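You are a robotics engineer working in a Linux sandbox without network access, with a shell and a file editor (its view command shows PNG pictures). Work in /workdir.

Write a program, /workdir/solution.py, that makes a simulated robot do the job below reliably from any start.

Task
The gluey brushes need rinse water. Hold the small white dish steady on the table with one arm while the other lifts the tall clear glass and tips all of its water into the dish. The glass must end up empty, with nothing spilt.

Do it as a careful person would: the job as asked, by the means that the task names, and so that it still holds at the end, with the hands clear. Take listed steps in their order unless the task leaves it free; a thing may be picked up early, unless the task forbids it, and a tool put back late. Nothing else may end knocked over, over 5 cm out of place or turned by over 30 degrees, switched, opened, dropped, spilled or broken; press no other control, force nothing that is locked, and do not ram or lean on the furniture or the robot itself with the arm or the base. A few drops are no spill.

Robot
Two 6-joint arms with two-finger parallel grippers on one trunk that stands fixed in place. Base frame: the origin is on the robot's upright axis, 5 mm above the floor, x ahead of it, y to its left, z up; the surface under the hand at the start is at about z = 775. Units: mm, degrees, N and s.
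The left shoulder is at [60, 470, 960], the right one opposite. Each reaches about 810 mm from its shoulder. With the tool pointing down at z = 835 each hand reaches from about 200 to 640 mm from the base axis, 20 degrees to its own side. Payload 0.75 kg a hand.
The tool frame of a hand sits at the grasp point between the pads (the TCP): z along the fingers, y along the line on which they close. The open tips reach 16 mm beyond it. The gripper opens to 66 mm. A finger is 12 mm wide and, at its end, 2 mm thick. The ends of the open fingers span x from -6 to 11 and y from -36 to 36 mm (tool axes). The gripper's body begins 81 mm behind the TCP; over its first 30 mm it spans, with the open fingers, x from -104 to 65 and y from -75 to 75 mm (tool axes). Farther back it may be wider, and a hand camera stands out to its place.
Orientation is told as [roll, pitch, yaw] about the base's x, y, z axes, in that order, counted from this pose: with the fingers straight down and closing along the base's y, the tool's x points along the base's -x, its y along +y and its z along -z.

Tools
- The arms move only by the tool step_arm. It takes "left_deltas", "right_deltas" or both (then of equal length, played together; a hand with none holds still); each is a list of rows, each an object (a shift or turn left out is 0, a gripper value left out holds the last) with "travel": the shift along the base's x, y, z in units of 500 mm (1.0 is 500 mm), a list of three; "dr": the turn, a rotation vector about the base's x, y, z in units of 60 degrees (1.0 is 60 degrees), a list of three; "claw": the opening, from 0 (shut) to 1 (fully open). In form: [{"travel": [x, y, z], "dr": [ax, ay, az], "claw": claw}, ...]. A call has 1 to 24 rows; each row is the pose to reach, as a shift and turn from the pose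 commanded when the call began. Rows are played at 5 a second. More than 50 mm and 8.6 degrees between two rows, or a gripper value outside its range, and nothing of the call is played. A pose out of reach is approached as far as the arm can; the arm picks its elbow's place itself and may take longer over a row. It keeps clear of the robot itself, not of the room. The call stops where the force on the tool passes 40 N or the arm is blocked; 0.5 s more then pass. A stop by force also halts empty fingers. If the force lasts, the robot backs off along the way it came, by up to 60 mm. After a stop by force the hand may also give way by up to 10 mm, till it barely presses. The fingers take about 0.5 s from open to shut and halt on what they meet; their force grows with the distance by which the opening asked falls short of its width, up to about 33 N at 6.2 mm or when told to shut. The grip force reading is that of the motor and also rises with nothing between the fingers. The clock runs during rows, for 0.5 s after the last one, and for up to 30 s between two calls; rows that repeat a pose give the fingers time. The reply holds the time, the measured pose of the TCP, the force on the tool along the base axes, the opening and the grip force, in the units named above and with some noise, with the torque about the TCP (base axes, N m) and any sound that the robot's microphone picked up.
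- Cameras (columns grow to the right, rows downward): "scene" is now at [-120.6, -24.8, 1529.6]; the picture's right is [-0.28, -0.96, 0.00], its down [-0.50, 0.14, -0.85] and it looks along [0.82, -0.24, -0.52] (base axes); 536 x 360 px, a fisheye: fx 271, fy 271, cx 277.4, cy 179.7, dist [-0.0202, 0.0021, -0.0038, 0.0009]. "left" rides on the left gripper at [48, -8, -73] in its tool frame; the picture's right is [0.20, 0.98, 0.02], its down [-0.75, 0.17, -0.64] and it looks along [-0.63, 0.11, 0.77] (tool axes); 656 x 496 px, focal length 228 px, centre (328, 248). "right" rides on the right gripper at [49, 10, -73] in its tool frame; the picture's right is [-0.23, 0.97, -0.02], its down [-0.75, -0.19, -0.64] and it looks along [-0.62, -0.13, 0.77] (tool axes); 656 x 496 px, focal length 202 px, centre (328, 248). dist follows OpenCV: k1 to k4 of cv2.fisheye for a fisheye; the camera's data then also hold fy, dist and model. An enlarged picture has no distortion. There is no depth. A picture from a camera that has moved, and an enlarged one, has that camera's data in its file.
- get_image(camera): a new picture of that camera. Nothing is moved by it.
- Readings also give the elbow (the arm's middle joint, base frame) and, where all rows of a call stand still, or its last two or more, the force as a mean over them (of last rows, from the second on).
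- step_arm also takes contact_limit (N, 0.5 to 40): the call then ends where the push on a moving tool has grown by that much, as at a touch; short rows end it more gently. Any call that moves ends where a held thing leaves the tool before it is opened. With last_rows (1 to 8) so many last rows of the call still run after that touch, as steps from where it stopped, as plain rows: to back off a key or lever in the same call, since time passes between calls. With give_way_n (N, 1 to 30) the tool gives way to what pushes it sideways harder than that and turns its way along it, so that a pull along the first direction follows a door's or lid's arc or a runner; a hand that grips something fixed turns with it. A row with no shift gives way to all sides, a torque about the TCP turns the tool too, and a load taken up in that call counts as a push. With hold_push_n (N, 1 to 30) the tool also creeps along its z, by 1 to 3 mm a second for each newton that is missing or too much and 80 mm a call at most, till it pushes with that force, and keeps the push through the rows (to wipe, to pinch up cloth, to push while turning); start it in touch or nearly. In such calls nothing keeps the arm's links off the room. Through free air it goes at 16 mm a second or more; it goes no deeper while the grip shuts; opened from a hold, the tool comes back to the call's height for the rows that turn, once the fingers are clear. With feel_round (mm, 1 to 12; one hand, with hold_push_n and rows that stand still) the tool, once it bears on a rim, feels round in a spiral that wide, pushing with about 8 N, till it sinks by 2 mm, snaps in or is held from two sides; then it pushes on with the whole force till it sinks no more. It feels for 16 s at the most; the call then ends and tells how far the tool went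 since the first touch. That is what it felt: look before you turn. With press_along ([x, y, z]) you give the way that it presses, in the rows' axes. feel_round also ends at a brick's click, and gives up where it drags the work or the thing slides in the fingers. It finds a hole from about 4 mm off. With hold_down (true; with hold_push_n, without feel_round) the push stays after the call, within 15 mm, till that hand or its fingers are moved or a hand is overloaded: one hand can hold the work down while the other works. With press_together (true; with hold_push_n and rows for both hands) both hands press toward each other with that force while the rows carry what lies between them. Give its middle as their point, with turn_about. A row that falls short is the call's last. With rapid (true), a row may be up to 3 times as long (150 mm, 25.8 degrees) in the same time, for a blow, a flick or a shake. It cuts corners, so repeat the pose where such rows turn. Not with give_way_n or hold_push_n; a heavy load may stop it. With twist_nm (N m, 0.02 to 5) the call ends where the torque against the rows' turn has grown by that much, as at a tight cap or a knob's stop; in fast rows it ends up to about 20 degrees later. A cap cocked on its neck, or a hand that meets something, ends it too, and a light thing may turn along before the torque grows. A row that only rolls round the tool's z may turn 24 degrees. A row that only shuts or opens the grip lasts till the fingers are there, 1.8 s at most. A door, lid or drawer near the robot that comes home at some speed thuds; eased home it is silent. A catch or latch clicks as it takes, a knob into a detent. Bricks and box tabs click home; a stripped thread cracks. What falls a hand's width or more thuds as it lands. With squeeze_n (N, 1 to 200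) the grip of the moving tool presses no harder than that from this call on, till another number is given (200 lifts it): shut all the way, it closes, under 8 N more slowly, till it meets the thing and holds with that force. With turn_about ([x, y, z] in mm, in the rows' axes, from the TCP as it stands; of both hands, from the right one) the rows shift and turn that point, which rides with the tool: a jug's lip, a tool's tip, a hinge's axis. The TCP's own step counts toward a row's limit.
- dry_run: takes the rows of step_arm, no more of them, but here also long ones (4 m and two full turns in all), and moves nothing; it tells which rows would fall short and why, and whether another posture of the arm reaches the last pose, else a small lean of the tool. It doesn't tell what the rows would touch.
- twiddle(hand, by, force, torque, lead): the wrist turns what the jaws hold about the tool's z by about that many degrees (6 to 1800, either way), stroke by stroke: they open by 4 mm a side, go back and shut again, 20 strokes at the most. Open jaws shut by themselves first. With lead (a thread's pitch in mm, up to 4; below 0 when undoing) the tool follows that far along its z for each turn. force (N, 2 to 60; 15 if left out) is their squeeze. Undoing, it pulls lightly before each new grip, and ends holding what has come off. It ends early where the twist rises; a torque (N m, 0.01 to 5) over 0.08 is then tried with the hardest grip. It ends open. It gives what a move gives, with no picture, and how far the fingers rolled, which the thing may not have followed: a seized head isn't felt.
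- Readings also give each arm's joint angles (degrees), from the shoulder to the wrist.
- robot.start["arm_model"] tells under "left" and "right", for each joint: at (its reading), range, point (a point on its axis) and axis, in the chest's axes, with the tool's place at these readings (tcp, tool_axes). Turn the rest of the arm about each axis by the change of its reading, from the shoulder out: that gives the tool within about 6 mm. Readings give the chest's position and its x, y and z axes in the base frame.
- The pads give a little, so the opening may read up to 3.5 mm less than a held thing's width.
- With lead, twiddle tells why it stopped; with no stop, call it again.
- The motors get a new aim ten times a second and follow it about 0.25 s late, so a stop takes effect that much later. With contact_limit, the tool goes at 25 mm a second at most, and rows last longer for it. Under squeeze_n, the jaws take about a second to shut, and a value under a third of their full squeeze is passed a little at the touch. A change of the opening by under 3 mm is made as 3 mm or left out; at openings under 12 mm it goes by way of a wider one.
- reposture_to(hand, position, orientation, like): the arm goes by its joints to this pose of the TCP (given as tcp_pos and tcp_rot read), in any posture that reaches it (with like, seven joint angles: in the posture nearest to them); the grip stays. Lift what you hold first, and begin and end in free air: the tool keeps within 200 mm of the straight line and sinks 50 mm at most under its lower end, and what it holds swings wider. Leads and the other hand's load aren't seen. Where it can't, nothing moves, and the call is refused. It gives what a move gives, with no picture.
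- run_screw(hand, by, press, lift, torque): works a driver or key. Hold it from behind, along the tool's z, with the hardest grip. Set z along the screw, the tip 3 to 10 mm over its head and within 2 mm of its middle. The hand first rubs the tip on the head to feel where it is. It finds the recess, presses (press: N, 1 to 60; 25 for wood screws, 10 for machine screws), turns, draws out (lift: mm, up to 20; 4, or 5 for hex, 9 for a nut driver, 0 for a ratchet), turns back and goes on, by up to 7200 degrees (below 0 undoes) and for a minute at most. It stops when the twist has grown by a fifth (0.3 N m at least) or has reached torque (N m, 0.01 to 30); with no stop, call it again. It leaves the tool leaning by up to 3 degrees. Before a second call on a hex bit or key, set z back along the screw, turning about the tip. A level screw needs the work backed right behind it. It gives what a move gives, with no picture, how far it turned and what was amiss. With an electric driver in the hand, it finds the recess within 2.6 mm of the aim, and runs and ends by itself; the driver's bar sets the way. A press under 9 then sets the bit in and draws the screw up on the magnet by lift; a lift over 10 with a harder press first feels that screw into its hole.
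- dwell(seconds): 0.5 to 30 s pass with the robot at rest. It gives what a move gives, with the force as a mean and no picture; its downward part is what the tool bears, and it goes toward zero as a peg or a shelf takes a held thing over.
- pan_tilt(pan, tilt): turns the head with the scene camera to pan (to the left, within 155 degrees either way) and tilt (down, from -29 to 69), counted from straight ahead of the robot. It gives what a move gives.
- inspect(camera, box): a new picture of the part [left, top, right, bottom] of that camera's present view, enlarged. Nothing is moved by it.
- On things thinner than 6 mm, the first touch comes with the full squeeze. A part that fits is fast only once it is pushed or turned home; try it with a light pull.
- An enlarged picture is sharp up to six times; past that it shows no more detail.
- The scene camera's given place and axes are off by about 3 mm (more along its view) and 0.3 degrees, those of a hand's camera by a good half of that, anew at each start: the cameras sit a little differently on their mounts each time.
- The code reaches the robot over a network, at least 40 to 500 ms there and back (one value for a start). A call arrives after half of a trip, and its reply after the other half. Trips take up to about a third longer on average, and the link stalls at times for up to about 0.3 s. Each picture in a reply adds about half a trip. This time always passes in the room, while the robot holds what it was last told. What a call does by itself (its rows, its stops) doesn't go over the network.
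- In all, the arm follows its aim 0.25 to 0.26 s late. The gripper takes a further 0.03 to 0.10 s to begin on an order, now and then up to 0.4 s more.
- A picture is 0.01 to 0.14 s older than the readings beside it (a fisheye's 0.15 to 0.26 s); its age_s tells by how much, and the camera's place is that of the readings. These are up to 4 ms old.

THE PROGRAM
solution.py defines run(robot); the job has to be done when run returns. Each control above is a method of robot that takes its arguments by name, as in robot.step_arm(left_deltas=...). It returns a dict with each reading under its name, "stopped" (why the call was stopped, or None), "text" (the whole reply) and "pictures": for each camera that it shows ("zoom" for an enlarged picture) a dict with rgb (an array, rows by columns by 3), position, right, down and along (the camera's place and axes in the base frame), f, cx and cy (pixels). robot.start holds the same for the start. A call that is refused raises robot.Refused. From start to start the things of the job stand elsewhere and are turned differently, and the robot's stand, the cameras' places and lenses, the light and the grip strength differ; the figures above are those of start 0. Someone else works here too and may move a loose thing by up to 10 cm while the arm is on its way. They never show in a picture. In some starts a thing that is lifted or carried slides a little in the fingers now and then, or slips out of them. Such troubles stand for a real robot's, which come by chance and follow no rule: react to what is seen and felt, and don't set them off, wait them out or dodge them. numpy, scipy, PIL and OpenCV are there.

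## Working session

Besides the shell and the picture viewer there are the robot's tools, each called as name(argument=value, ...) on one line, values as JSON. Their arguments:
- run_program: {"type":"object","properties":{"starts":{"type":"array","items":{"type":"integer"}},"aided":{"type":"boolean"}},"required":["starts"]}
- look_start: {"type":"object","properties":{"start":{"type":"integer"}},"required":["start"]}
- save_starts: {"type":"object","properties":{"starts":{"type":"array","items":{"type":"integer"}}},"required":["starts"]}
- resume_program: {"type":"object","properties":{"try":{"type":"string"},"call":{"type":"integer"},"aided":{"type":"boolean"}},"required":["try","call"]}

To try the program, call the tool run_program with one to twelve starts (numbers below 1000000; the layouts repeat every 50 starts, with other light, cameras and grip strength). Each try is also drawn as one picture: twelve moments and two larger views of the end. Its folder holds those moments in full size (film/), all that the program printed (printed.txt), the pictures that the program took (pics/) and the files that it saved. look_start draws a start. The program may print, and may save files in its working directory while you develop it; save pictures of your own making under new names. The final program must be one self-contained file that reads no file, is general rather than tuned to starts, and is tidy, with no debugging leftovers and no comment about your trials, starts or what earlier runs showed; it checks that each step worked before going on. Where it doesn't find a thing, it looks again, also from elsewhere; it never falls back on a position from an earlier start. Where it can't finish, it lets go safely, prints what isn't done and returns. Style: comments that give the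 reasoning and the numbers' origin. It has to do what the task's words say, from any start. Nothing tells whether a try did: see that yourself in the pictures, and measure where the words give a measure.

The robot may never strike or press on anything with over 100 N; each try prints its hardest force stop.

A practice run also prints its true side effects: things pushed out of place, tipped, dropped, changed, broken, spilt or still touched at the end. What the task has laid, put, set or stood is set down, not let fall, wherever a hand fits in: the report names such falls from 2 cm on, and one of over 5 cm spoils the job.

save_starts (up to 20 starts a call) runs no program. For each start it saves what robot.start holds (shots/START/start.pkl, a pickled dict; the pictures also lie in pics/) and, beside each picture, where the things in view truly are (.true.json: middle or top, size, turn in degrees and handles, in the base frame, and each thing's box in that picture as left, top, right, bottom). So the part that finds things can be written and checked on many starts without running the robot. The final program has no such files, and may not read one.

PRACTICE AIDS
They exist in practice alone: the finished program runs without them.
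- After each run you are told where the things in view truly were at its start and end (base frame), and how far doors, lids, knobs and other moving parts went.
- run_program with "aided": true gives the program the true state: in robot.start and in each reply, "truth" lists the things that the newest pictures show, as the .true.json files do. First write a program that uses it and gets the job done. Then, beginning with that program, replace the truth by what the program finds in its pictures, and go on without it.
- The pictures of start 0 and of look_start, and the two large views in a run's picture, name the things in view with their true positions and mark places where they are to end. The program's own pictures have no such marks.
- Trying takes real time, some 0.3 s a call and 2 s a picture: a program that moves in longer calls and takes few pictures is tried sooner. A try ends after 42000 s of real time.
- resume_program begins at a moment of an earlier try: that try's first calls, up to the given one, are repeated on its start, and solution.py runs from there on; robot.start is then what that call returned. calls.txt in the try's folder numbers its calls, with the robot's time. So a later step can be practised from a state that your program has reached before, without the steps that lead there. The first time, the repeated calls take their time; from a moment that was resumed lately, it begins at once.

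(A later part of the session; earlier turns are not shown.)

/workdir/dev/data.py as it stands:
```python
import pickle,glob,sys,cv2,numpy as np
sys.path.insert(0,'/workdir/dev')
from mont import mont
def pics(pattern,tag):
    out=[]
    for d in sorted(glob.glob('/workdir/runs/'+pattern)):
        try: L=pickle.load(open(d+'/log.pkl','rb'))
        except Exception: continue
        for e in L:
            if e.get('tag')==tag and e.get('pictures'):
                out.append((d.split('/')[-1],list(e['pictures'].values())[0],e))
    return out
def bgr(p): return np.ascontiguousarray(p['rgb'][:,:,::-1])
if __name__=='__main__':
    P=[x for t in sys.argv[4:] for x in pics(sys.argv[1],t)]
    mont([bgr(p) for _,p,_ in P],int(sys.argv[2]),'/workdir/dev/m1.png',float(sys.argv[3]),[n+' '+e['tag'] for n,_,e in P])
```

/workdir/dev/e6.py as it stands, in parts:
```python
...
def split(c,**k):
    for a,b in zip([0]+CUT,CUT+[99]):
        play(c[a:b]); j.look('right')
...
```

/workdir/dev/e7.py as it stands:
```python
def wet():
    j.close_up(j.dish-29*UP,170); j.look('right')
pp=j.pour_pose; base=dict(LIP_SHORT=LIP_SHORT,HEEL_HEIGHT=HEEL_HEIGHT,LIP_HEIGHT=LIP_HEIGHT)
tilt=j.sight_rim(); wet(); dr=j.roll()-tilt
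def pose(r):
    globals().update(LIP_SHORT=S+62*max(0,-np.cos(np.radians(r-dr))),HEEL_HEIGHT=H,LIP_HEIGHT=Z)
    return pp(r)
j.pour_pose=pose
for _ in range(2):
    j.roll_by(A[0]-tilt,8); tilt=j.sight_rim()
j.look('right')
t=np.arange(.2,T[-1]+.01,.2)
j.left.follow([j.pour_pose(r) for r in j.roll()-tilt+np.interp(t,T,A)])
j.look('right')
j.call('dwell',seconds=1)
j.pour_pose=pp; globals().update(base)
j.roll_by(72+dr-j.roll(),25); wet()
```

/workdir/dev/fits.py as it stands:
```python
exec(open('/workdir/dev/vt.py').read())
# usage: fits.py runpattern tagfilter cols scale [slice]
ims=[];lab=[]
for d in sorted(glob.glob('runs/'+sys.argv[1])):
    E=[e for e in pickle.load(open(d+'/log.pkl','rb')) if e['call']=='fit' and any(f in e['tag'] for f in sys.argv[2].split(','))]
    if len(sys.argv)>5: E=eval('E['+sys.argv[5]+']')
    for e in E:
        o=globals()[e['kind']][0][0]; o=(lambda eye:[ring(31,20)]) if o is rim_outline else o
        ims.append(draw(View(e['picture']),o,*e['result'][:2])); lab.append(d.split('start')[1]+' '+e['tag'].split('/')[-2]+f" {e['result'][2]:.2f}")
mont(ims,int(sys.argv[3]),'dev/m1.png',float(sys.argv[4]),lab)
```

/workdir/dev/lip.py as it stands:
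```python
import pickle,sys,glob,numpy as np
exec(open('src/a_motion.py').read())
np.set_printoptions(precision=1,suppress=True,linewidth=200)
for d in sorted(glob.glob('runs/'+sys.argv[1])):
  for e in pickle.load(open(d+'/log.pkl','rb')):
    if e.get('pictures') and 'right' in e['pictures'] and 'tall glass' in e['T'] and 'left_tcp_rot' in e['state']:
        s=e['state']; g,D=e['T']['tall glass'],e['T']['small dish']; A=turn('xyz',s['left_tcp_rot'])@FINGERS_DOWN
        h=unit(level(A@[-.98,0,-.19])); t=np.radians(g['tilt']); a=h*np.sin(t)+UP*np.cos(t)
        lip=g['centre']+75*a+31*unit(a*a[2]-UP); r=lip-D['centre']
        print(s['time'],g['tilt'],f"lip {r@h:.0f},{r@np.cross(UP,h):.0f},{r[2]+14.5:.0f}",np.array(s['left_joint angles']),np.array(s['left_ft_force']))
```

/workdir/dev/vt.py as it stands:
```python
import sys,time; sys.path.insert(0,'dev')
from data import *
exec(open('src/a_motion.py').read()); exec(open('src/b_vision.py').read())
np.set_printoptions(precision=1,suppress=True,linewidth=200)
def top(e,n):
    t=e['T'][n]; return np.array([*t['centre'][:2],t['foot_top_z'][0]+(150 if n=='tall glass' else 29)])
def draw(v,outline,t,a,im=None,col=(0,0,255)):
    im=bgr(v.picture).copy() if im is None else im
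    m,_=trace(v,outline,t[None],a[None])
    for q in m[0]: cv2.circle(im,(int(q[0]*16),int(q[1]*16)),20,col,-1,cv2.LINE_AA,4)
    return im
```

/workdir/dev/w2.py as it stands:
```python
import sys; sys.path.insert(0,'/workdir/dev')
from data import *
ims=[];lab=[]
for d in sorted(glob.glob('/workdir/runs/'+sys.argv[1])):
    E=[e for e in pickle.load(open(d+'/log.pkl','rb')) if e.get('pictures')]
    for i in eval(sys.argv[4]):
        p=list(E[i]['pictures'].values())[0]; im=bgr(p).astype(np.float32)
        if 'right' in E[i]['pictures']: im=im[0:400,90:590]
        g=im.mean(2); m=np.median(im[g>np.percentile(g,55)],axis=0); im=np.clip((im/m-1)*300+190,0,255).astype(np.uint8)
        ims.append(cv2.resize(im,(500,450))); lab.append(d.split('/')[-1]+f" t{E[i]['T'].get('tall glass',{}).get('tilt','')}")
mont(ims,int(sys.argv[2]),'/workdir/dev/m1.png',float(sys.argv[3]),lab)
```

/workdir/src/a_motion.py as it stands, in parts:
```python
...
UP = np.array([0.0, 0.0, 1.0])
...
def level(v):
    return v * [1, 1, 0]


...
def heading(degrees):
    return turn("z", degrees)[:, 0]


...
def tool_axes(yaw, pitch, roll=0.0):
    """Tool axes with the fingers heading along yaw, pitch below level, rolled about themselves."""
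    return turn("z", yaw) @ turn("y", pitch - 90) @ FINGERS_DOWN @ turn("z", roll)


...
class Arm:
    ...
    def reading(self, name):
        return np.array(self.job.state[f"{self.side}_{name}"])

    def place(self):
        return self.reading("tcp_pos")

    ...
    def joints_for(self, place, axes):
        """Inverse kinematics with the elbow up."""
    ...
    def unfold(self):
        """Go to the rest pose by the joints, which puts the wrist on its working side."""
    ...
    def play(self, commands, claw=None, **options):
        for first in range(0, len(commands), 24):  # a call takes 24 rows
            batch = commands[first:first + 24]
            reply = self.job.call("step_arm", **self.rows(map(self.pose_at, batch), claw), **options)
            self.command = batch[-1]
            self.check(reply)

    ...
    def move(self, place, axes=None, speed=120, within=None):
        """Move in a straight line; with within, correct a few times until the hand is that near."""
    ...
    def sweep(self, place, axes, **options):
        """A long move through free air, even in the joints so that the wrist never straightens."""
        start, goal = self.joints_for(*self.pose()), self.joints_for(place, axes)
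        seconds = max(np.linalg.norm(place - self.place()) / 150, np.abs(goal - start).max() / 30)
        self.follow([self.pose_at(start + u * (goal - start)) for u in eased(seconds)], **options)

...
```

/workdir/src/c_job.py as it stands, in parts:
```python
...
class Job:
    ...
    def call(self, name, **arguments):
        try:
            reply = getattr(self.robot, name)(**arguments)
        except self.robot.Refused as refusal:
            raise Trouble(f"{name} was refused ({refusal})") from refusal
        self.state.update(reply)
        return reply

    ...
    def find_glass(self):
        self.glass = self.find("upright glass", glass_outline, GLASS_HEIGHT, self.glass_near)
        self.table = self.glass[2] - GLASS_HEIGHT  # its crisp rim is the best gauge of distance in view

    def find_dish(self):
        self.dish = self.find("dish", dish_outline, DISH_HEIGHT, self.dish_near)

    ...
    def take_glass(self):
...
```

resume_program(try="029_start10", call=58, aided=true)

```text
start 10: the program ran to its end; ended at 82 s after 17 calls; force stops 0; side effects: jar of brushes tipped; flake dish is still touched; jar of brushes is still touched; picture: runs/033_start10/film.png
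truly, at the start (base frame, mm): tall glass middle [285.0, 96.0, 854.0], turned -72.0 degrees; small dish middle [424.0, -199.0, 794.0], turned 27.0 degrees; kitchen scale tare button middle [520.0, 180.0, 798.0], slid to -0.0 (shut 0.0, open 2.0); soft mop brush middle [521.0, -215.0, 787.0], turned -5.0 degrees; heart stamp middle [597.0, -159.0, 803.0], turned -66.0 degrees; ring stamp middle [635.0, -275.0, 803.0], turned -63.0 degrees; kitchen scale middle [590.0, 255.0, 788.0], turned -76.0 degrees; star stamp middle [675.0, -230.0, 803.0], turned -134.0 degrees; jar lid middle [636.0, -69.0, 802.0], turned -57.0 degrees; dial middle [698.0, 118.0, 827.0], turned to 0.0 degrees (shut 0.0, open 355.0); kitchen timer middle [698.0, 118.0, 796.0], turned -38.0 degrees
truly, at the end (base frame, mm): tall glass middle [511.0, -101.0, 859.0], turned -64.0 degrees; small dish middle [430.0, -154.0, 794.0], turned 28.0 degrees; heart stamp middle [597.0, -159.0, 803.0], turned -66.0 degrees; jar lid middle [636.0, -69.0, 802.0], turned -57.0 degrees; soft mop brush middle [521.0, -215.0, 787.0], turned -5.0 degrees; star stamp middle [675.0, -230.0, 803.0], turned -134.0 degrees; ring stamp middle [635.0, -275.0, 803.0], turned -63.0 degrees; jar lid middle [746.0, -18.0, 806.0], turned -27.0 degrees; jar lid middle [741.0, 34.0, 806.0], turned -52.0 degrees; wooden jar tray middle [773.0, -15.0, 788.0], turned -85.0 degrees; dial middle [698.0, 118.0, 827.0], turned to 0.0 degrees (shut 0.0, open 355.0); kitchen timer middle [698.0, 118.0, 796.0], turned -38.0 degrees; jar lid middle [805.0, -65.0, 806.0], turned -77.0 degrees; jar lid middle [800.0, -13.0, 806.0], turned -102.0 degrees; jar lid middle [795.0, 39.0, 806.0], turned -127.0 degrees; mini stamp pad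 middle [715.0, -345.0, 790.0], turned -77.0 degrees
truly, parts that move: kitchen scale tare button slides from 0 (shut) to 2 (open) mm: -0 at the start, -0 to -0 on the way, -0 at the end; dial turns from 0 (shut) to 355 (open) degrees: 0 at the start, 0 to 0 on the way, 0 at the end
```

```bash
cd /workdir && python3 dev/res.py 029_start10 58 dev/e7.py 'T=[0,1,8,9.4,11];A=[72,77,90,95,112];S=-5;H=8;Z=28'
```

```text
(no output)
```

resume_program(try="029_start10", call=58, aided=true)

```text
start 10: the program ran to its end; ended at 81 s after 15 calls; force stops 1, the hardest at 40 N; side effects: jar of brushes tipped; flake dish is still touched; jar of brushes is still touched; picture: runs/034_start10/film.png
truly, at the start (base frame, mm): tall glass middle [285.0, 96.0, 854.0], turned -72.0 degrees; small dish middle [424.0, -199.0, 794.0], turned 27.0 degrees; kitchen scale tare button middle [520.0, 180.0, 798.0], slid to -0.0 (shut 0.0, open 2.0); soft mop brush middle [521.0, -215.0, 787.0], turned -5.0 degrees; heart stamp middle [597.0, -159.0, 803.0], turned -66.0 degrees; ring stamp middle [635.0, -275.0, 803.0], turned -63.0 degrees; kitchen scale middle [590.0, 255.0, 788.0], turned -76.0 degrees; star stamp middle [675.0, -230.0, 803.0], turned -134.0 degrees; jar lid middle [636.0, -69.0, 802.0], turned -57.0 degrees; dial middle [698.0, 118.0, 827.0], turned to 0.0 degrees (shut 0.0, open 355.0); kitchen timer middle [698.0, 118.0, 796.0], turned -38.0 degrees
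truly, at the end (base frame, mm): tall glass middle [511.0, -98.0, 825.0], turned -65.0 degrees; small dish middle [430.0, -154.0, 794.0], turned 27.0 degrees; heart stamp middle [597.0, -159.0, 803.0], turned -66.0 degrees; jar lid middle [636.0, -69.0, 802.0], turned -57.0 degrees; soft mop brush middle [521.0, -215.0, 787.0], turned -5.0 degrees; star stamp middle [675.0, -230.0, 803.0], turned -134.0 degrees; ring stamp middle [635.0, -275.0, 803.0], turned -63.0 degrees; jar lid middle [746.0, -18.0, 806.0], turned -27.0 degrees; jar lid middle [741.0, 34.0, 806.0], turned -52.0 degrees; wooden jar tray middle [773.0, -15.0, 788.0], turned -85.0 degrees; dial middle [698.0, 118.0, 827.0], turned to 0.0 degrees (shut 0.0, open 355.0); kitchen timer middle [698.0, 118.0, 796.0], turned -38.0 degrees; jar lid middle [805.0, -65.0, 806.0], turned -77.0 degrees; jar lid middle [800.0, -13.0, 806.0], turned -102.0 degrees; jar lid middle [795.0, 39.0, 806.0], turned -127.0 degrees; mini stamp pad middle [715.0, -345.0, 790.0], turned -77.0 degrees
truly, parts that move: kitchen scale tare button slides from 0 (shut) to 2 (open) mm: -0 at the start, -0 to -0 on the way, -0 at the end; dial turns from 0 (shut) to 355 (open) degrees: 0 at the start, 0 to 0 on the way, 0 at the end
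CRASH Trouble('the left arm stopped (stopped in row 9 (left hand): the force on the tool passed its limit at 40 N (the readings are from after the stop); the commanded pose is now the measured one)') [('roll_by', 802), ('_fol', 959), ('follow', 188), ('play', 169), ('check', 150)]
```

```bash
cd /workdir && python3 dev/lip.py '03[234]*'; python3 dev/area.py '03[234]*';  python3 dev/w2.py '03[234]*' 3 1 '[-3]'
```

```text
64.2 73 lip 5,-3,71 [ 53.5  56.3   0.   66.3  -0.3 -14.5 -76.7] [ 16.3 -21.7 -15. ]
70.0 111 lip -17,-5,28 [  53.8   58.9    0.    60.9    0.4  -14.2 -116.8] [-10.4  15.4   4.1]
63.8 71 lip -19,-3,58 [ 51.8  56.7   0.   65.6   1.7  -9.8 -76.9] [-16.7  20.5   3.2]
77.2 110 lip -38,-6,29 [  52.1   59.7    0.    59.2   -0.1  -13.1 -115.8] [-16.7  20.2   5.8]
81.5 72 lip -16,-3,73 [ 51.9  56.1   0.   66.6  -0.6 -15.  -75.6] [ 17.2 -24.  -15.2]
64.0 71 lip 6,-2,58 [ 53.5  57.1   0.   65.   -1.8 -10.  -73.6] [ 2.1 -4.5  1.1]
77.5 111 lip -14,-5,25 [  53.9   59.4    0.    60.7   -1.6  -14.5 -116.5] [-1.9  0.6  2.6]
033 scene 3 right 57 all 57
```

View /workdir/dev/m1.png

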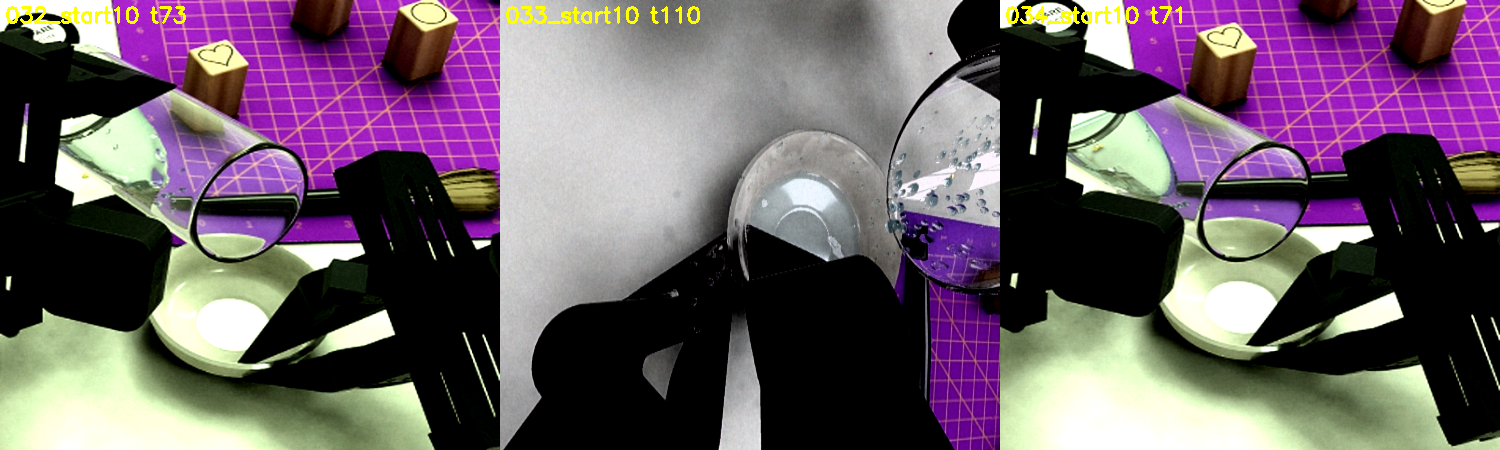

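```bash
cd /workdir; python3 dev/w2.py '03[234]*' 3 1 '[-1]'; python3 - <<'E'
import pickle,numpy as np
np.set_printoptions(precision=1,suppress=True,linewidth=200)
for r in ('032','033','034'):
  L=pickle.load(open(f'runs/{r}_start10/log.pkl','rb')); print(r)
  for e in L:
    s=e['state']
    if e['call']=='step_arm': print(e['n'],e['tag'].split('/')[-1],np.array(s['left_tcp_pos']),np.array(s['left_joint angles']),np.array(s['left_ft_force']),bool(e['stopped']))
    if e['call']=='move': print('    goal',e['goal'],'cmd',e['command'])
E
```

```text
032
5 roll_by [ 488.8 -113.7  847.9] [ 53.7  56.7   0.   66.3   0.6 -14.4 -75.2] [ 10.5 -15.3 -13.2] False
    goal [-53.6  56.3  66.3   0.  -14.3  76. ] cmd [-53.8  52.7  66.5  -0.8 -14.9  75.3]
7 roll_by [ 491.1 -113.2  853.4] [ 53.5  56.3   0.   66.3  -0.3 -14.5 -76.7] [ 16.3 -21.7 -15. ] False
    goal [-53.6  56.3  66.4   0.  -14.5  76. ] cmd [-53.4  52.1  66.5   1.  -15.   76.2]
10  [ 497.6 -127.3  860.8] [  53.8   58.9    0.    60.9    0.4  -14.2 -116.8] [-10.4  15.4   4.1] False
    goal [-53.9  59.1  60.6   0.  -14.4 116.2] cmd [-53.8  57.8  60.    1.  -14.9 115.8]
13 roll_by [503.7 -98.7 824.6] [ 52.1  58.5   0.   65.3   0.6 -11.9 -82.3] [-13.9  16.5   2. ] True
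033
5 roll_by [505.8 -96.4 837.1] [ 51.8  56.7   0.   65.9  -0.2 -10.2 -76.5] [-5.1  4.4  3.3] False
    goal [-51.8  56.7  65.5   0.  -10.1  76. ] cmd [-51.6  55.5  65.6   1.1 -10.6  75.7]
7 roll_by [507.3 -96.  837.8] [ 51.8  56.7   0.   65.6   1.7  -9.8 -76.9] [-16.7  20.5   3.2] False
    goal [-51.8  56.6  65.6  -0.  -10.   76.5] cmd [-51.6  55.5  64.9  -1.  -10.6  76.3]
10  [ 507.6 -104.7  829.2] [ 52.   58.9   0.   60.9  -1.3  -4.4 -86.2] [-11.3  15.9   3.9] False
11  [ 511.7 -112.4  842.7] [  52.2   59.5    0.    59.7   -0.4   -8.2 -101.1] [-12.8  15.1   3.8] False
12  [ 517.  -116.7  860.3] [  52.1   59.7    0.    59.2   -0.1  -13.1 -115.8] [-16.7  20.2   5.8] False
    goal [-52.2  59.5  59.2   0.  -13.6 116.5] cmd [-52.   58.7  58.4   0.6 -14.  116. ]
15 roll_by [ 507.2 -100.2  854.6] [ 51.9  56.1   0.   66.6  -0.6 -15.  -75.6] [ 17.2 -24.  -15.2] False
    goal [-51.9  55.7  67.2   0.  -14.6  76. ] cmd [-51.8  52.1  66.6   0.7 -15.4  75.5]
034
5 roll_by [ 489.4 -113.3  842. ] [ 53.7  56.8   0.   64.7   2.   -9.5 -76.3] [-5.6  7.9  3.4] False
    goal [-53.6  56.9  65.    0.   -9.8  76. ] cmd [-53.8  55.7  64.5  -0.8 -10.4  75.3]
7 roll_by [ 489.9 -111.9  837.9] [ 53.5  57.1   0.   65.   -1.8 -10.  -73.6] [ 2.1 -4.5  1.1] False
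    goal [-53.6  57.   65.1   0.   -9.8  76.1] cmd [-53.4  55.9  65.2   0.6 -10.2  74.7]
10  [ 492.6 -117.1  831.7] [ 53.6  58.8   0.   60.7  -0.2  -4.3 -88.8] [-6.8 12.4  6. ] False
11  [ 492.1 -125.9  842.7] [  54.    59.4    0.    60.4   -2.    -9.4 -101.7] [ 3.5 -6.8  1.6] False
12  [ 495.4 -128.6  857.3] [  53.9   59.4    0.    60.7   -1.6  -14.5 -116.5] [-1.9  0.6  2.6] False
    goal [-53.8  59.3  60.4   0.  -14.4 116.3] cmd [-53.8  58.1  60.6   1.2 -15.2 117.4]
15 roll_by [507.7 -97.3 821.5] [ 51.6  59.1   0.   64.8  -1.4 -12.2 -79.8] [-7.5  8.9  3. ] True
```

View /workdir/dev/m1.png

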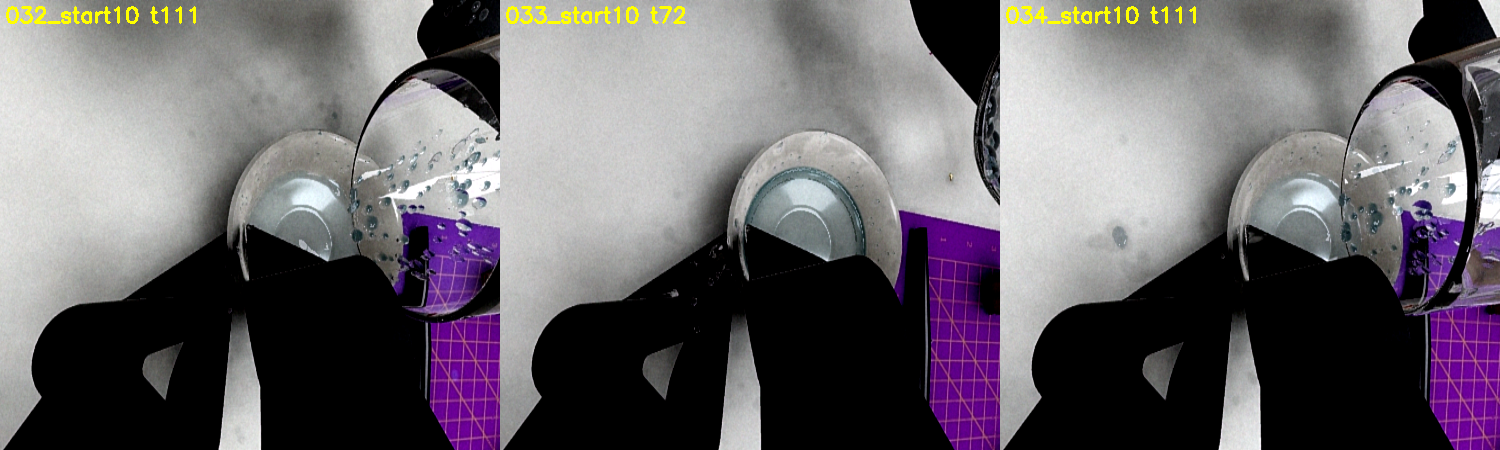

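```bash
cd /workdir && cat > dev/e8.py <<'E'
a=j.left
def q(): return a.joints_for(*a.pose())
def rep(tag):
    F=a.reading('ft_force'); print(tag,np.round(q()[1:3],2),np.round((q()-a.command)[1:3],1),round(float(np.linalg.norm(F))),end=' | ')
def go(ds,de,rows,tag=''):
    try: a.play(list(np.linspace(a.command,a.command+[0,ds,de,0,-ds-de,0],rows+1)[1:]))
    except Trouble as t: tag+=' STOP'+str(t)[32:40]
    rep(tag)
for i in range(8): go(-.25,0,2)
print()
for i in range(5): go(.9,0,3)
print()
j.call('dwell',seconds=8)
go(-6,0,24,'1.25/s'); go(6,0,24,'down'); j.call('dwell',seconds=8); print()
go(0,1.5,4,'flex'); go(-6,0,24,'1.25/s'); go(0,0,2); print()
E
python3 dev/res.py 029_start16 68 dev/e8.py
```

```text
Trying again: the dish is not where it was.
```

resume_program(try="029_start16", call=68)

```text
start 16: the program ran to its end; ended at 161 s after 21 calls; force stops 1, the hardest at 40 N; side effects: jar of brushes tipped; flake dish is still touched; jar of brushes is still touched; picture: runs/035_start16/film.png
truly, at the start (base frame, mm): tall glass middle [413.0, 225.0, 863.0], turned 29.0 degrees; small dish middle [345.0, -260.0, 803.0], turned -178.0 degrees; kitchen scale tare button middle [531.0, 160.0, 807.0], slid to -0.0 (shut 0.0, open 2.0); soft mop brush middle [538.0, -264.0, 796.0], turned -11.0 degrees
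truly, at the end (base frame, mm): tall glass middle [404.0, -163.0, 837.0], turned -54.0 degrees; small dish middle [327.0, -204.0, 803.0], turned 179.0 degrees; soft mop brush middle [538.0, -264.0, 796.0], turned -11.0 degrees; jar lid middle [652.0, -137.0, 811.0], turned -46.0 degrees; heart stamp middle [655.0, -211.0, 812.0], turned -87.0 degrees; ring stamp middle [639.0, -306.0, 812.0], turned -58.0 degrees; dial middle [657.0, 22.0, 836.0], turned to 0.0 degrees (shut 0.0, open 355.0); kitchen timer middle [657.0, 22.0, 805.0], turned -113.0 degrees; star stamp middle [743.0, -270.0, 812.0], turned -117.0 degrees; kitchen scale tare button middle [531.0, 160.0, 807.0], slid to -0.0 (shut 0.0, open 2.0); jar lid middle [784.0, -92.0, 815.0], turned -28.0 degrees; jar lid middle [781.0, -40.0, 815.0], turned -53.0 degrees; wooden jar tray middle [811.0, -90.0, 797.0], turned -86.0 degrees; blister tray middle [760.0, -412.0, 799.0], turned -83.0 degrees; burnishing sponge middle [768.0, -410.0, 804.0]; kitchen scale middle [625.0, 201.0, 797.0], turned -99.0 degrees
truly, parts that move: kitchen scale tare button slides from 0 (shut) to 2 (open) mm: -0 at the start, -0 to -0 on the way, -0 at the end; dial turns from 0 (shut) to 355 (open) degrees: 0 at the start, 0 to 0 on the way, 0 at the end
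 [58.37 61.8 ] [3.6 1. ] 11 |  [58.4  61.78] [3.8 1. ] 12 |  [58.41 61.73] [4.1 0.9] 15 |  [58.37 61.79] [4.3 1. ] 15 |  [58.38 61.81] [4.6 1. ] 19 |  [58.39 61.83] [4.8 1. ] 23 |  [58.42 61.7 ] [5.1 0.9] 20 |  [58.44 61.69] [5.4 0.9] 22 | 
 [58.38 61.7 ] [4.4 0.9] 14 |  [58.39 61.39] [3.5 0.6] 11 |  [58.43 61.34] [2.7 0.5] 6 |  [58.38 61.33] [1.7 0.5] 6 |  [58.37 61.41] [0.8 0.6] 13 | 
1.25/s STOP row 22  [58.38 61.35] [0. 0.] 2 | down [60.76 61.52] [-3.6  0.2] 29 | 
flex [60.68 62.28] [-3.7 -0.6] 23 | 1.25/s [59.59 62.59] [ 1.2 -0.3] 16 |  [59.55 62.59] [ 1.2 -0.3] 18 |
```

```bash
cd /workdir && cat > dev/tq.py <<'E'
import pickle,sys,glob,numpy as np
def tq(s):
    p,F,T,e=(np.array(s['left_'+k]) for k in('tcp_pos','ft_force','ft_torque','elbow')); sh=np.array([60,470,960.])
    w=np.radians(-s['left_joint angles'][0]); ax=np.array([-np.sin(w),np.cos(w),0])
    return [(np.cross((p-o)/1000,F)+T)@ax for o in(sh,e)]
if __name__=='__main__':
  for d in sorted(glob.glob('runs/'+sys.argv[1])):
    print(d)
    for e in pickle.load(open(d+'/log.pkl','rb')):
        s=e['state']
        if e['call'] in('step_arm','dwell') and int(sys.argv[2])<=e['n']<=int(sys.argv[3]):
            q=s['left_joint angles']; print(e['n'],q[1],q[3],'tq %.1f %.1f'%tuple(tq(s)),end=' | ')
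    print()
E
python3 dev/tq.py '035*' 0 99; python3 dev/tq.py '029_start16' 48 72; python3 dev/tq.py '029_start10' 38 72;  python3 dev/tq.py '03[1234]*' 0 72
```

```text
runs/035_start16
2 58.5 61.6 tq 7.6 4.8 | 3 58.5 61.6 tq 8.1 4.6 | 4 58.5 61.6 tq 8.9 4.3 | 5 58.5 61.6 tq 10.3 5.7 | 6 58.5 61.6 tq 11.0 5.2 | 7 58.5 61.6 tq 12.1 5.3 | 8 58.5 61.5 tq 12.3 6.3 | 9 58.5 61.5 tq 13.3 6.5 | 10 58.5 61.4 tq 9.9 5.6 | 11 58.5 61.2 tq 7.4 4.2 | 12 58.5 61.2 tq 3.6 1.8 | 13 58.5 61.2 tq 1.3 1.9 | 14 58.5 61.2 tq -1.7 0.9 | 15 58.5 61.2 tq -0.8 1.5 | 16 58.5 61.2 tq -0.7 -0.5 | 17 60.9 61.4 tq -12.0 -3.6 | 18 60.9 61.4 tq -12.8 -4.2 | 19 60.8 62.1 tq -13.5 -7.8 | 20 59.7 62.4 tq 2.8 -0.7 | 21 59.7 62.4 tq 3.5 -0.5 | 
runs/029_start16
48 26.7 144.1 tq -2.7 0.8 | 49 26.9 144.1 tq -3.6 -0.4 | 51 18.4 145.1 tq 7.8 1.9 | 53 26.0 129.4 tq -1.5 2.3 | 55 33.9 111.6 tq -1.6 2.1 | 57 43.7 91.4 tq -1.9 2.4 | 59 56.3 65.6 tq -0.6 3.0 | 62 58.5 60.9 tq 2.3 0.7 | 65 58.5 60.3 tq 2.2 4.2 | 67 58.5 61.6 tq 7.2 2.4 | 69 58.4 62.6 tq 1.0 1.7 | 70 58.5 60.2 tq -0.9 -1.7 | 71 58.3 58.5 tq -0.4 -1.2 | 72 58.3 58.6 tq -0.2 -1.1 | 
runs/029_start10
38 30.9 142.1 tq -3.1 1.1 | 39 30.9 142.0 tq -1.4 1.9 | 41 22.7 143.9 tq 7.0 1.9 | 42 22.2 143.9 tq 6.4 4.6 | 44 30.5 123.4 tq -1.1 2.9 | 46 41.4 99.6 tq -1.3 2.8 | 48 56.5 67.0 tq -1.7 2.7 | 51 56.6 66.8 tq 5.6 1.0 | 54 56.7 65.8 tq -0.8 3.5 | 56 56.7 66.3 tq 5.3 0.5 | 59 59.6 60.0 tq 6.8 -0.0 | 60 59.6 60.0 tq 7.3 0.4 | 62 55.9 68.2 tq 7.3 0.4 | 63 55.5 68.8 tq 7.5 2.4 | 65 40.0 99.4 tq 8.0 1.1 | 67 28.5 122.8 tq 7.0 0.5 | 69 18.3 143.5 tq 6.7 1.3 | 71 19.7 143.5 tq -1.8 2.1 | 72 20.0 143.5 tq -1.9 1.6 | 
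runs/031_start10
4 59.2 60.3 tq 0.3 4.4 | 6 59.3 59.8 tq -0.2 4.0 | 8 59.3 59.8 tq -0.7 1.2 | 10 59.4 59.6 tq 0.2 4.3 | 12 59.4 59.6 tq -0.5 1.1 | 14 59.4 59.8 tq 6.4 -0.2 | 16 59.4 60.7 tq 6.7 0.4 | 18 59.4 60.7 tq 7.8 1.9 | 
runs/032_start10
5 56.7 66.3 tq 7.2 1.3 | 7 56.3 66.3 tq 7.8 0.4 | 10 58.9 60.9 tq -0.8 2.3 | 12 58.9 60.9 tq -0.5 2.6 | 13 58.5 65.3 tq 1.2 4.0 | 
runs/033_start10
5 56.7 65.9 tq -1.2 0.5 | 7 56.7 65.6 tq 0.6 4.5 | 10 58.9 60.9 tq -0.7 2.5 | 11 59.5 59.7 tq -0.1 3.0 | 12 59.7 59.2 tq -1.3 3.0 | 14 59.7 59.2 tq -1.1 3.0 | 15 56.1 66.6 tq 8.1 0.4 | 
runs/034_start10
5 56.8 64.7 tq -0.9 1.2 | 7 57.1 65.0 tq -1.7 -1.9 | 10 58.8 60.7 tq -2.4 0.8 | 11 59.4 60.4 tq -1.7 -2.0 | 12 59.4 60.7 tq -1.3 -0.4 | 14 59.4 60.7 tq -1.0 -0.2 | 15 59.1 64.8 tq -0.5 1.6 | 
```

```bash
cd /workdir && cat > dev/x_lift.py <<'E'

def run(robot):
    j=Job(robot); a=j.left
    a.unfold(); j.right.unfold(); j.find_glass(); j.find_dish(); j.take_glass()
    def q(): return a.joints_for(*a.pose())
    ax=tool_axes(-50,-8)
    def at(r): return level(a.shoulder)+r*heading(-50)+(j.table+150)*UP+200*ax[:,2],ax
    a.move(a.place()+40*UP); a.sweep(*at(400))
    for r in (460,480,500,515,530,545,560,575):
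        a.move(*at(r),speed=20); j.call('dwell',seconds=3)
        q0=q(); c=a.command.copy(); c[1]=q0[1]-5.4; c[2]=q0[2]-.8
        try: a.play(list(np.linspace(a.command,c,12)[1:]))
        except Trouble: print(r,'STOP'); break
        print(f"{r}:{q0[1]:.0f} {q0[1]-q()[1]:.1f}",end=' | ')
        if q0[1]-q()[1]<.15: break
E
cat src/a_motion.py src/b_vision.py src/c_job.py dev/x_lift.py dev/tail.py > solution.py
```

```text
(no output)
```

run_program(starts=[16,10,18,2,4,7], aided=true)

```text
start 16: the program ran to its end; ended at 103 s after 49 calls; force stops 0; side effects: jar of brushes is still touched; picture: runs/036_start16/film.png
truly, at the start (base frame, mm): tall glass middle [413.0, 225.0, 863.0], turned 29.0 degrees; small dish middle [345.0, -260.0, 803.0], turned -178.0 degrees; kitchen scale tare button middle [531.0, 160.0, 807.0], slid to -0.0 (shut 0.0, open 2.0); soft mop brush middle [538.0, -264.0, 796.0], turned -11.0 degrees
truly, at the end (base frame, mm): tall glass middle [532.0, -105.0, 961.0], turned 3.0 degrees; small dish middle [345.0, -260.0, 803.0], turned -178.0 degrees; jar lid middle [652.0, -137.0, 811.0], turned -46.0 degrees; empty jar middle [652.0, -137.0, 801.0], turned -46.0 degrees; dial middle [657.0, 22.0, 836.0], turned to 0.0 degrees (shut 0.0, open 355.0); heart stamp middle [655.0, -211.0, 812.0], turned -87.0 degrees; soft mop brush middle [538.0, -264.0, 796.0], turned -11.0 degrees; ring stamp middle [639.0, -306.0, 812.0], turned -58.0 degrees; jar lid middle [784.0, -92.0, 815.0], turned -28.0 degrees; jar lid middle [781.0, -40.0, 815.0], turned -53.0 degrees; kitchen scale tare button middle [531.0, 160.0, 807.0], slid to -0.0 (shut 0.0, open 2.0); green flake jar middle [781.0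, -40.0, 805.0], turned -53.0 degrees; star stamp middle [743.0, -270.0, 812.0], turned -117.0 degrees; wooden jar tray middle [811.0, -90.0, 797.0], turned -86.0 degrees; jar lid middle [838.0, -88.0, 815.0], turned -103.0 degrees; jar lid middle [835.0, -37.0, 815.0], turned -128.0 degrees
truly, parts that move: kitchen scale tare button slides from 0 (shut) to 2 (open) mm: -0 at the start, -0 to -0 on the way, -0 at the end; dial turns from 0 (shut) to 355 (open) degrees: 0 at the start, 0 to 0 on the way, 0 at the end
460:42 1.7 | 480:44 1.7 | 500:47 1.8 | 515:50 1.5 | 530:52 1.3 | 545:56 -0.1 |

start 10: the program ran to its end; ended at 92 s after 52 calls; force stops 0; side effects: jar of brushes is still touched; picture: runs/036_start10/film.png
truly, at the start (base frame, mm): tall glass middle [285.0, 96.0, 854.0], turned -72.0 degrees; small dish middle [424.0, -199.0, 794.0], turned 27.0 degrees; kitchen scale tare button middle [520.0, 180.0, 798.0], slid to -0.0 (shut 0.0, open 2.0); soft mop brush middle [521.0, -215.0, 787.0], turned -5.0 degrees; heart stamp middle [597.0, -159.0, 803.0], turned -66.0 degrees; ring stamp middle [635.0, -275.0, 803.0], turned -63.0 degrees; kitchen scale middle [590.0, 255.0, 788.0], turned -76.0 degrees; star stamp middle [675.0, -230.0, 803.0], turned -134.0 degrees; jar lid middle [636.0, -69.0, 802.0], turned -57.0 degrees; dial middle [698.0, 118.0, 827.0], turned to 0.0 degrees (shut 0.0, open 355.0); kitchen timer middle [698.0, 118.0, 796.0], turned -38.0 degrees
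truly, at the end (base frame, mm): tall glass middle [557.0, -111.0, 960.0], turned -57.0 degrees; small dish middle [424.0, -199.0, 794.0], turned 27.0 degrees; heart stamp middle [597.0, -159.0, 803.0], turned -66.0 degrees; jar lid middle [636.0, -69.0, 802.0], turned -57.0 degrees; empty jar middle [636.0, -69.0, 792.0], turned -57.0 degrees; soft mop brush middle [521.0, -215.0, 787.0], turned -5.0 degrees; star stamp middle [675.0, -230.0, 803.0], turned -134.0 degrees; ring stamp middle [635.0, -275.0, 803.0], turned -63.0 degrees; jar lid middle [746.0, -18.0, 806.0], turned -27.0 degrees; jar lid middle [741.0, 34.0, 806.0], turned -52.0 degrees; green flake jar middle [741.0, 34.0, 796.0], turned -52.0 degrees; dial middle [698.0, 118.0, 827.0], turned to 0.0 degrees (shut 0.0, open 355.0); wooden jar tray middle [773.0, -15.0, 788.0], turned -85.0 degrees; jar lid middle [805.0, -65.0, 806.0], turned -77.0 degrees; jar lid middle [800.0, -13.0, 806.0], turned -102.0 degrees; kitchen timer middle [698.0, 118.0, 796.0], turned -38.0 degrees
truly, parts that move: kitchen scale tare button slides from 0 (shut) to 2 (open) mm: -0 at the start, -0 to -0 on the way, -0 at the end; dial turns from 0 (shut) to 355 (open) degrees: 0 at the start, 0 to 0 on the way, 0 at the end
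460:42 1.9 | 480:45 1.7 | 500:48 1.9 | 515:50 1.7 | 530:53 1.5 | 545:56 1.2 | 560:59 0.0 |

start 18: the program ran to its end; ended at 91 s after 50 calls; force stops 0; side effects: jar of brushes is still touched; picture: runs/036_start18/film.png
truly, at the start (base frame, mm): tall glass middle [397.0, 137.0, 864.0], turned -103.0 degrees; small dish middle [458.0, -267.0, 804.0], turned -87.0 degrees; soft mop brush middle [532.0, -289.0, 797.0], turned -168.0 degrees; kitchen scale tare button middle [546.0, 75.0, 808.0], slid to -0.0 (shut 0.0, open 2.0); ring stamp middle [603.0, -318.0, 814.0], turned -79.0 degrees; jar lid middle [651.0, -148.0, 812.0], turned -42.0 degrees; heart stamp middle [650.0, -217.0, 814.0], turned -92.0 degrees; kitchen scale middle [595.0, 165.0, 798.0], turned -61.0 degrees
truly, at the end (base frame, mm): tall glass middle [535.0, -105.0, 955.0], turned -104.0 degrees; small dish middle [458.0, -267.0, 804.0], turned -87.0 degrees; jar lid middle [651.0, -148.0, 812.0], turned -42.0 degrees; empty jar middle [651.0, -148.0, 803.0], turned -42.0 degrees; heart stamp middle [650.0, -217.0, 814.0], turned -92.0 degrees; dial middle [664.0, 40.0, 837.0], turned to 0.0 degrees (shut 0.0, open 355.0); kitchen scale tare button middle [546.0, 75.0, 808.0], slid to -0.0 (shut 0.0, open 2.0); kitchen timer middle [664.0, 40.0, 806.0], turned -57.0 degrees; jar lid middle [737.0, -96.0, 816.0], turned -29.0 degrees; jar lid middle [734.0, -44.0, 816.0], turned -54.0 degrees; red flake jar middle [737.0, -96.0, 807.0], turned -29.0 degrees; green flake jar middle [734.0, -44.0, 807.0], turned -54.0 degrees; soft mop brush middle [532.0, -289.0, 797.0], turned -168.0 degrees; ring stamp middle [603.0, -318.0, 814.0], turned -79.0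 degrees; star stamp middle [688.0, -281.0, 814.0], turned -47.0 degrees; wooden jar tray middle [764.0, -94.0, 798.0], turned -87.0 degrees
truly, parts that move: kitchen scale tare button slides from 0 (shut) to 2 (open) mm: -0 at the start, -0 to -0 on the way, -0 at the end; dial turns from 0 (shut) to 355 (open) degrees: 0 at the start, 0 to 0 on the way, 0 at the end
460:41 2.0 | 480:44 1.9 | 500:47 1.7 | 515:49 1.7 | 530:53 0.8 | 545:55 0.0 |

start 2: the program ran to its end; ended at 90 s after 50 calls; force stops 1, the hardest at 40 N; side effects: jar of brushes is still touched; picture: runs/036_start2/film.png
truly, at the start (base frame, mm): tall glass middle [394.0, 107.0, 857.0], turned 48.0 degrees; small dish middle [444.0, -87.0, 797.0], turned -167.0 degrees; soft mop brush middle [632.0, -247.0, 790.0], turned -165.0 degrees; heart stamp middle [684.0, -193.0, 807.0], turned -50.0 degrees
truly, at the end (base frame, mm): tall glass middle [531.0, -115.0, 893.0], turned 58.0 degrees; small dish middle [444.0, -87.0, 797.0], turned -167.0 degrees; heart stamp middle [684.0, -193.0, 807.0], turned -50.0 degrees; soft mop brush middle [632.0, -247.0, 790.0], turned -165.0 degrees; jar lid middle [749.0, -101.0, 806.0], turned -66.0 degrees; empty jar middle [749.0, -101.0, 796.0], turned -66.0 degrees; dial middle [713.0, 67.0, 830.0], turned to 0.0 degrees (shut 0.0, open 355.0); ring stamp middle [745.0, -270.0, 807.0], turned -41.0 degrees; kitchen timer middle [713.0, 67.0, 800.0], turned -117.0 degrees; star stamp middle [827.0, -234.0, 807.0], turned -19.0 degrees; kitchen scale tare button middle [613.0, 194.0, 802.0], slid to -0.0 (shut 0.0, open 2.0); jar lid middle [852.0, -55.0, 810.0], turned -117.0 degrees; jar lid middle [837.0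, 19.0, 810.0], turned -67.0 degrees; wooden jar tray middle [859.0, 3.0, 791.0], turned -125.0 degrees; jar lid middle [882.0, -12.0, 810.0], turned -142.0 degrees; jar lid middle [867.0, 61.0, 810.0], turned -92.0 degrees
truly, parts that move: kitchen scale tare button slides from 0 (shut) to 2 (open) mm: -0 at the start, -0 to -0 on the way, -0 at the end; dial turns from 0 (shut) to 355 (open) degrees: 0 at the start, 0 to 0 on the way, 0 at the end
460:41 1.9 | 480:45 1.9 | 500:47 1.7 | 515:50 1.7 | 530:53 1.5 | 545:56 1.4 | 560 STOP

start 4: the program ran to its end; ended at 89 s after 50 calls; force stops 0; side effects: jar of brushes is still touched; picture: runs/036_start4/film.png
truly, at the start (base frame, mm): tall glass middle [471.0, 42.0, 862.0], turned 0.0 degrees; small dish middle [316.0, -139.0, 802.0], turned 165.0 degrees; soft mop brush middle [528.0, -177.0, 795.0], turned -8.0 degrees; ring stamp middle [619.0, -214.0, 811.0], turned -36.0 degrees
truly, at the end (base frame, mm): tall glass middle [532.0, -109.0, 972.0], turned -1.0 degrees; small dish middle [316.0, -139.0, 802.0], turned 165.0 degrees; soft mop brush middle [528.0, -177.0, 795.0], turned -8.0 degrees; ring stamp middle [619.0, -214.0, 811.0], turned -36.0 degrees; jar lid middle [658.0, -41.0, 810.0], turned -105.0 degrees; empty jar middle [658.0, -41.0, 800.0], turned -105.0 degrees; star stamp middle [752.0, -161.0, 811.0], turned -97.0 degrees; dial middle [675.0, 144.0, 835.0], turned to 0.0 degrees (shut 0.0, open 355.0); jar lid middle [792.0, 3.0, 814.0], turned -32.0 degrees; pad lid middle [718.0, -312.0, 802.0], turned -79.0 degrees; mini stamp pad middle [718.0, -312.0, 798.0], turned -79.0 degrees; red flake jar middle [792.0, 3.0, 804.0], turned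 -32.0 degrees; kitchen timer middle [675.0, 144.0, 804.0], turned -75.0 degrees; jar lid middle [792.0, 55.0, 814.0], turned -57.0 degrees; green flake jar middle [792.0, 55.0, 804.0], turned -57.0 degrees; blister tray middle [763.0, -305.0, 798.0], turned -78.0 degrees
truly, parts that move: kitchen scale tare button slides from 0 (shut) to 2 (open) mm: -0 at the start, -0 to -0 on the way, -0 at the end; dial turns from 0 (shut) to 355 (open) degrees: 0 at the start, 0 to 0 on the way, 0 at the end
460:40 2.1 | 480:43 1.6 | 500:46 1.4 | 515:49 1.7 | 530:52 1.4 | 545:55 0.0 |

start 7: the program ran to its end; ended at 81 s after 48 calls; force stops 0; side effects: jar of brushes is still touched; picture: runs/036_start7/film.png
truly, at the start (base frame, mm): tall glass middle [314.0, 123.0, 856.0], turned -131.0 degrees; small dish middle [460.0, -37.0, 796.0], turned 146.0 degrees; kitchen scale tare button middle [515.0, 220.0, 800.0], slid to -0.0 (shut 0.0, open 2.0); soft mop brush middle [504.0, -211.0, 789.0], turned -7.0 degrees; dial middle [594.0, 100.0, 829.0], turned to 0.0 degrees (shut 0.0, open 355.0); ring stamp middle [558.0, -195.0, 805.0], turned -101.0 degrees; kitchen scale middle [606.0, 267.0, 790.0], turned -95.0 degrees; kitchen timer middle [594.0, 100.0, 798.0], turned -105.0 degrees; jar lid middle [630.0, -85.0, 804.0], turned -94.0 degrees; heart stamp middle [649.0, -153.0, 805.0], turned -122.0 degrees; jar lid middle [697.0, 70.0, 808.0], turned -38.0 degrees
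truly, at the end (base frame, mm): tall glass middle [543.0, -111.0, 961.0], turned -131.0 degrees; small dish middle [460.0, -37.0, 796.0], turned 146.0 degrees; jar lid middle [630.0, -85.0, 804.0], turned -94.0 degrees; ring stamp middle [558.0, -195.0, 805.0], turned -101.0 degrees; empty jar middle [630.0, -85.0, 794.0], turned -94.0 degrees; heart stamp middle [649.0, -153.0, 805.0], turned -122.0 degrees; soft mop brush middle [504.0, -211.0, 789.0], turned -7.0 degrees; dial middle [594.0, 100.0, 829.0], turned to 0.0 degrees (shut 0.0, open 355.0); jar lid middle [714.0, 20.0, 808.0], turned -13.0 degrees; kitchen timer middle [594.0, 100.0, 798.0], turned -105.0 degrees; star stamp middle [741.0, -202.0, 805.0], turned -89.0 degrees; jar lid middle [697.0, 70.0, 808.0], turned -38.0 degrees; wooden jar tray middle [739.0, 29.0, 790.0], turned -71.0 degrees; jar lid middle [781.0, -12.0, 808.0], turned -63.0 degrees; jar lid middle [748.0, 87.0, 808.0], turned -113.0 degrees; pad lid middle [690.0, -351.0, 796.0], turned -80.0 degrees
truly, parts that move: kitchen scale tare button slides from 0 (shut) to 2 (open) mm: -0 at the start, -0 to -0 on the way, -0 at the end; dial turns from 0 (shut) to 355 (open) degrees: 0 at the start, 0 to 0 on the way, 0 at the end
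460:42 1.8 | 480:45 1.8 | 500:48 1.4 | 515:51 1.6 | 530:53 1.4 | 545:56 0.1 |
```

```bash
cd /workdir && python3 dev/log.py 029_start5 take_glass | grep -v glass_near | cut -c1-170 | sed -n 1,30p; python3 dev/fits.py 029_start5 glass_from_hand 3 0.8 :6
```

```text
42 48s take_glass/sweep miss [-2 1 1] lag [0.3 0.2 -0.0] F [3 0 7] 65.9 0.2 L[383 96] z786 t0
44 50s take_glass/move miss [-1 -3 1] lag [0.1 -0.0 -0.3] F [1 -4 9] 65.9 0.0 L[383 96] z786 t0
46 52s take_glass/move miss [2 1 -1] lag [-0.1 0.3 0.5] F [-5 7 11] 65.9 0.1 L[383 96] z786 t0
47 52s take_glass/glass_from_hand FIT 0.23 [382 71 929] d [4.3 -23.4 -6.6] tilt 4.6 inhand[-62.9 -14.5 75.9][-3.7 -12.3] L[383 96] z786 t0
47 52s take_glass/glass_from_hand TROUBLE ("the left hand's camera has lost the glass",)
56 69s take_glass/sweep miss [2 3 -0] lag [0.1 -0.1 -0.0] F [0 -2 4] 65.9 0.0 L[383 96] z786 t0
58 71s take_glass/move miss [2 1 -1] lag [0.6 -0.0 -0.2] F [3 -2 10] 65.9 0.2 L[383 96] z786 t0
60 73s take_glass/move miss [-3 -3 -0] lag [0.2 0.1 0.7] F [-6 6 10] 65.9 0.1 L[383 96] z786 t0
61 73s take_glass/glass_from_hand FIT 0.24 [365 82 922] d [-13.0 -12.1 -14.0] tilt 5.0 inhand[-51.8 -12.6 58.2][-4.1 -12.7] L[383 96] z786 t0
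61 73s take_glass/glass_from_hand TROUBLE ("the left hand's camera has lost the glass",)
70 90s take_glass/sweep miss [-2 -0 1] lag [-0.1 0.1 -0.1] F [1 0 3] 65.9 0.1 L[383 96] z786 t0
72 92s take_glass/move miss [-0 -2 0] lag [-0.3 0.3 -0.3] F [2 -5 10] 65.9 0.0 L[383 96] z786 t0
74 94s take_glass/move miss [1 1 -0] lag [0.0 0.1 0.8] F [-7 6 11] 65.9 0.0 L[383 96] z786 t0
75 94s take_glass/glass_from_hand FIT 0.25 [378 74 929] d [-0.7 -20.1 -6.9] tilt 3.1 inhand[-61.8 -14.7 71.3][-3.0 -10.8] L[383 96] z786 t0
75 94s take_glass/glass_from_hand TROUBLE ("the left hand's camera has lost the glass",)
84 110s take_glass/sweep miss [-1 3 -7] lag [-0.0 -0.2 0.0] F [4 -1 8] 65.9 0.0 L[383 96] z786 t0
86 112s take_glass/move miss [1 -1 -0] lag [-0.1 -0.3 -0.2] F [3 -2 10] 65.9 0.0 L[383 96] z786 t0
88 114s take_glass/move miss [1 -0 3] lag [-0.1 -0.3 0.7] F [-5 7 10] 65.9 0.0 L[383 96] z786 t0
89 114s take_glass/glass_from_hand FIT 0.25 [378 74 929] d [-0.2 -20.7 -6.7] tilt 7.8 inhand[-57.9 -14.4 72.0][-4.6 -15.1] L[383 96] z786 t0
90 117s take_glass/move miss [1 0 -1] lag [-0.2 -0.3 0.6] F [-4 6 12] 65.9 0.1 L[383 96] z786 t0
91 117s take_glass/glass_from_hand FIT 0.16 [387 64 935] d [9.0 -10.1 5.6] tilt 12.0 inhand[-85.7 -0.5 65.1][-3.0 -13.2] L[383 96] z786 t0
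91 117s take_glass/glass_from_hand TROUBLE ("the left hand's camera has lost the glass",)
100 134s take_glass/sweep miss [-3 2 -6] lag [0.2 -0.0 0.1] F [-0 -0 6] 65.9 0.0 L[383 96] z786 t0
102 136s take_glass/move miss [1 -1 0] lag [0.2 -0.2 -0.3] F [1 -3 9] 65.9 0.1 L[383 96] z786 t0
104 138s take_glass/move miss [2 -2 4] lag [0.3 -0.3 0.7] F [-4 7 10] 65.9 0.0 L[383 96] z786 t0
105 138s take_glass/glass_from_hand FIT 0.25 [378 74 930] d [-0.1 -20.8 -5.6] tilt 2.9 inhand[-58.0 -13.3 70.2][-2.7 -8.7] L[383 96] z786 t0
105 138s take_glass/glass_from_hand TROUBLE ("the left hand's camera has lost the glass",)
```

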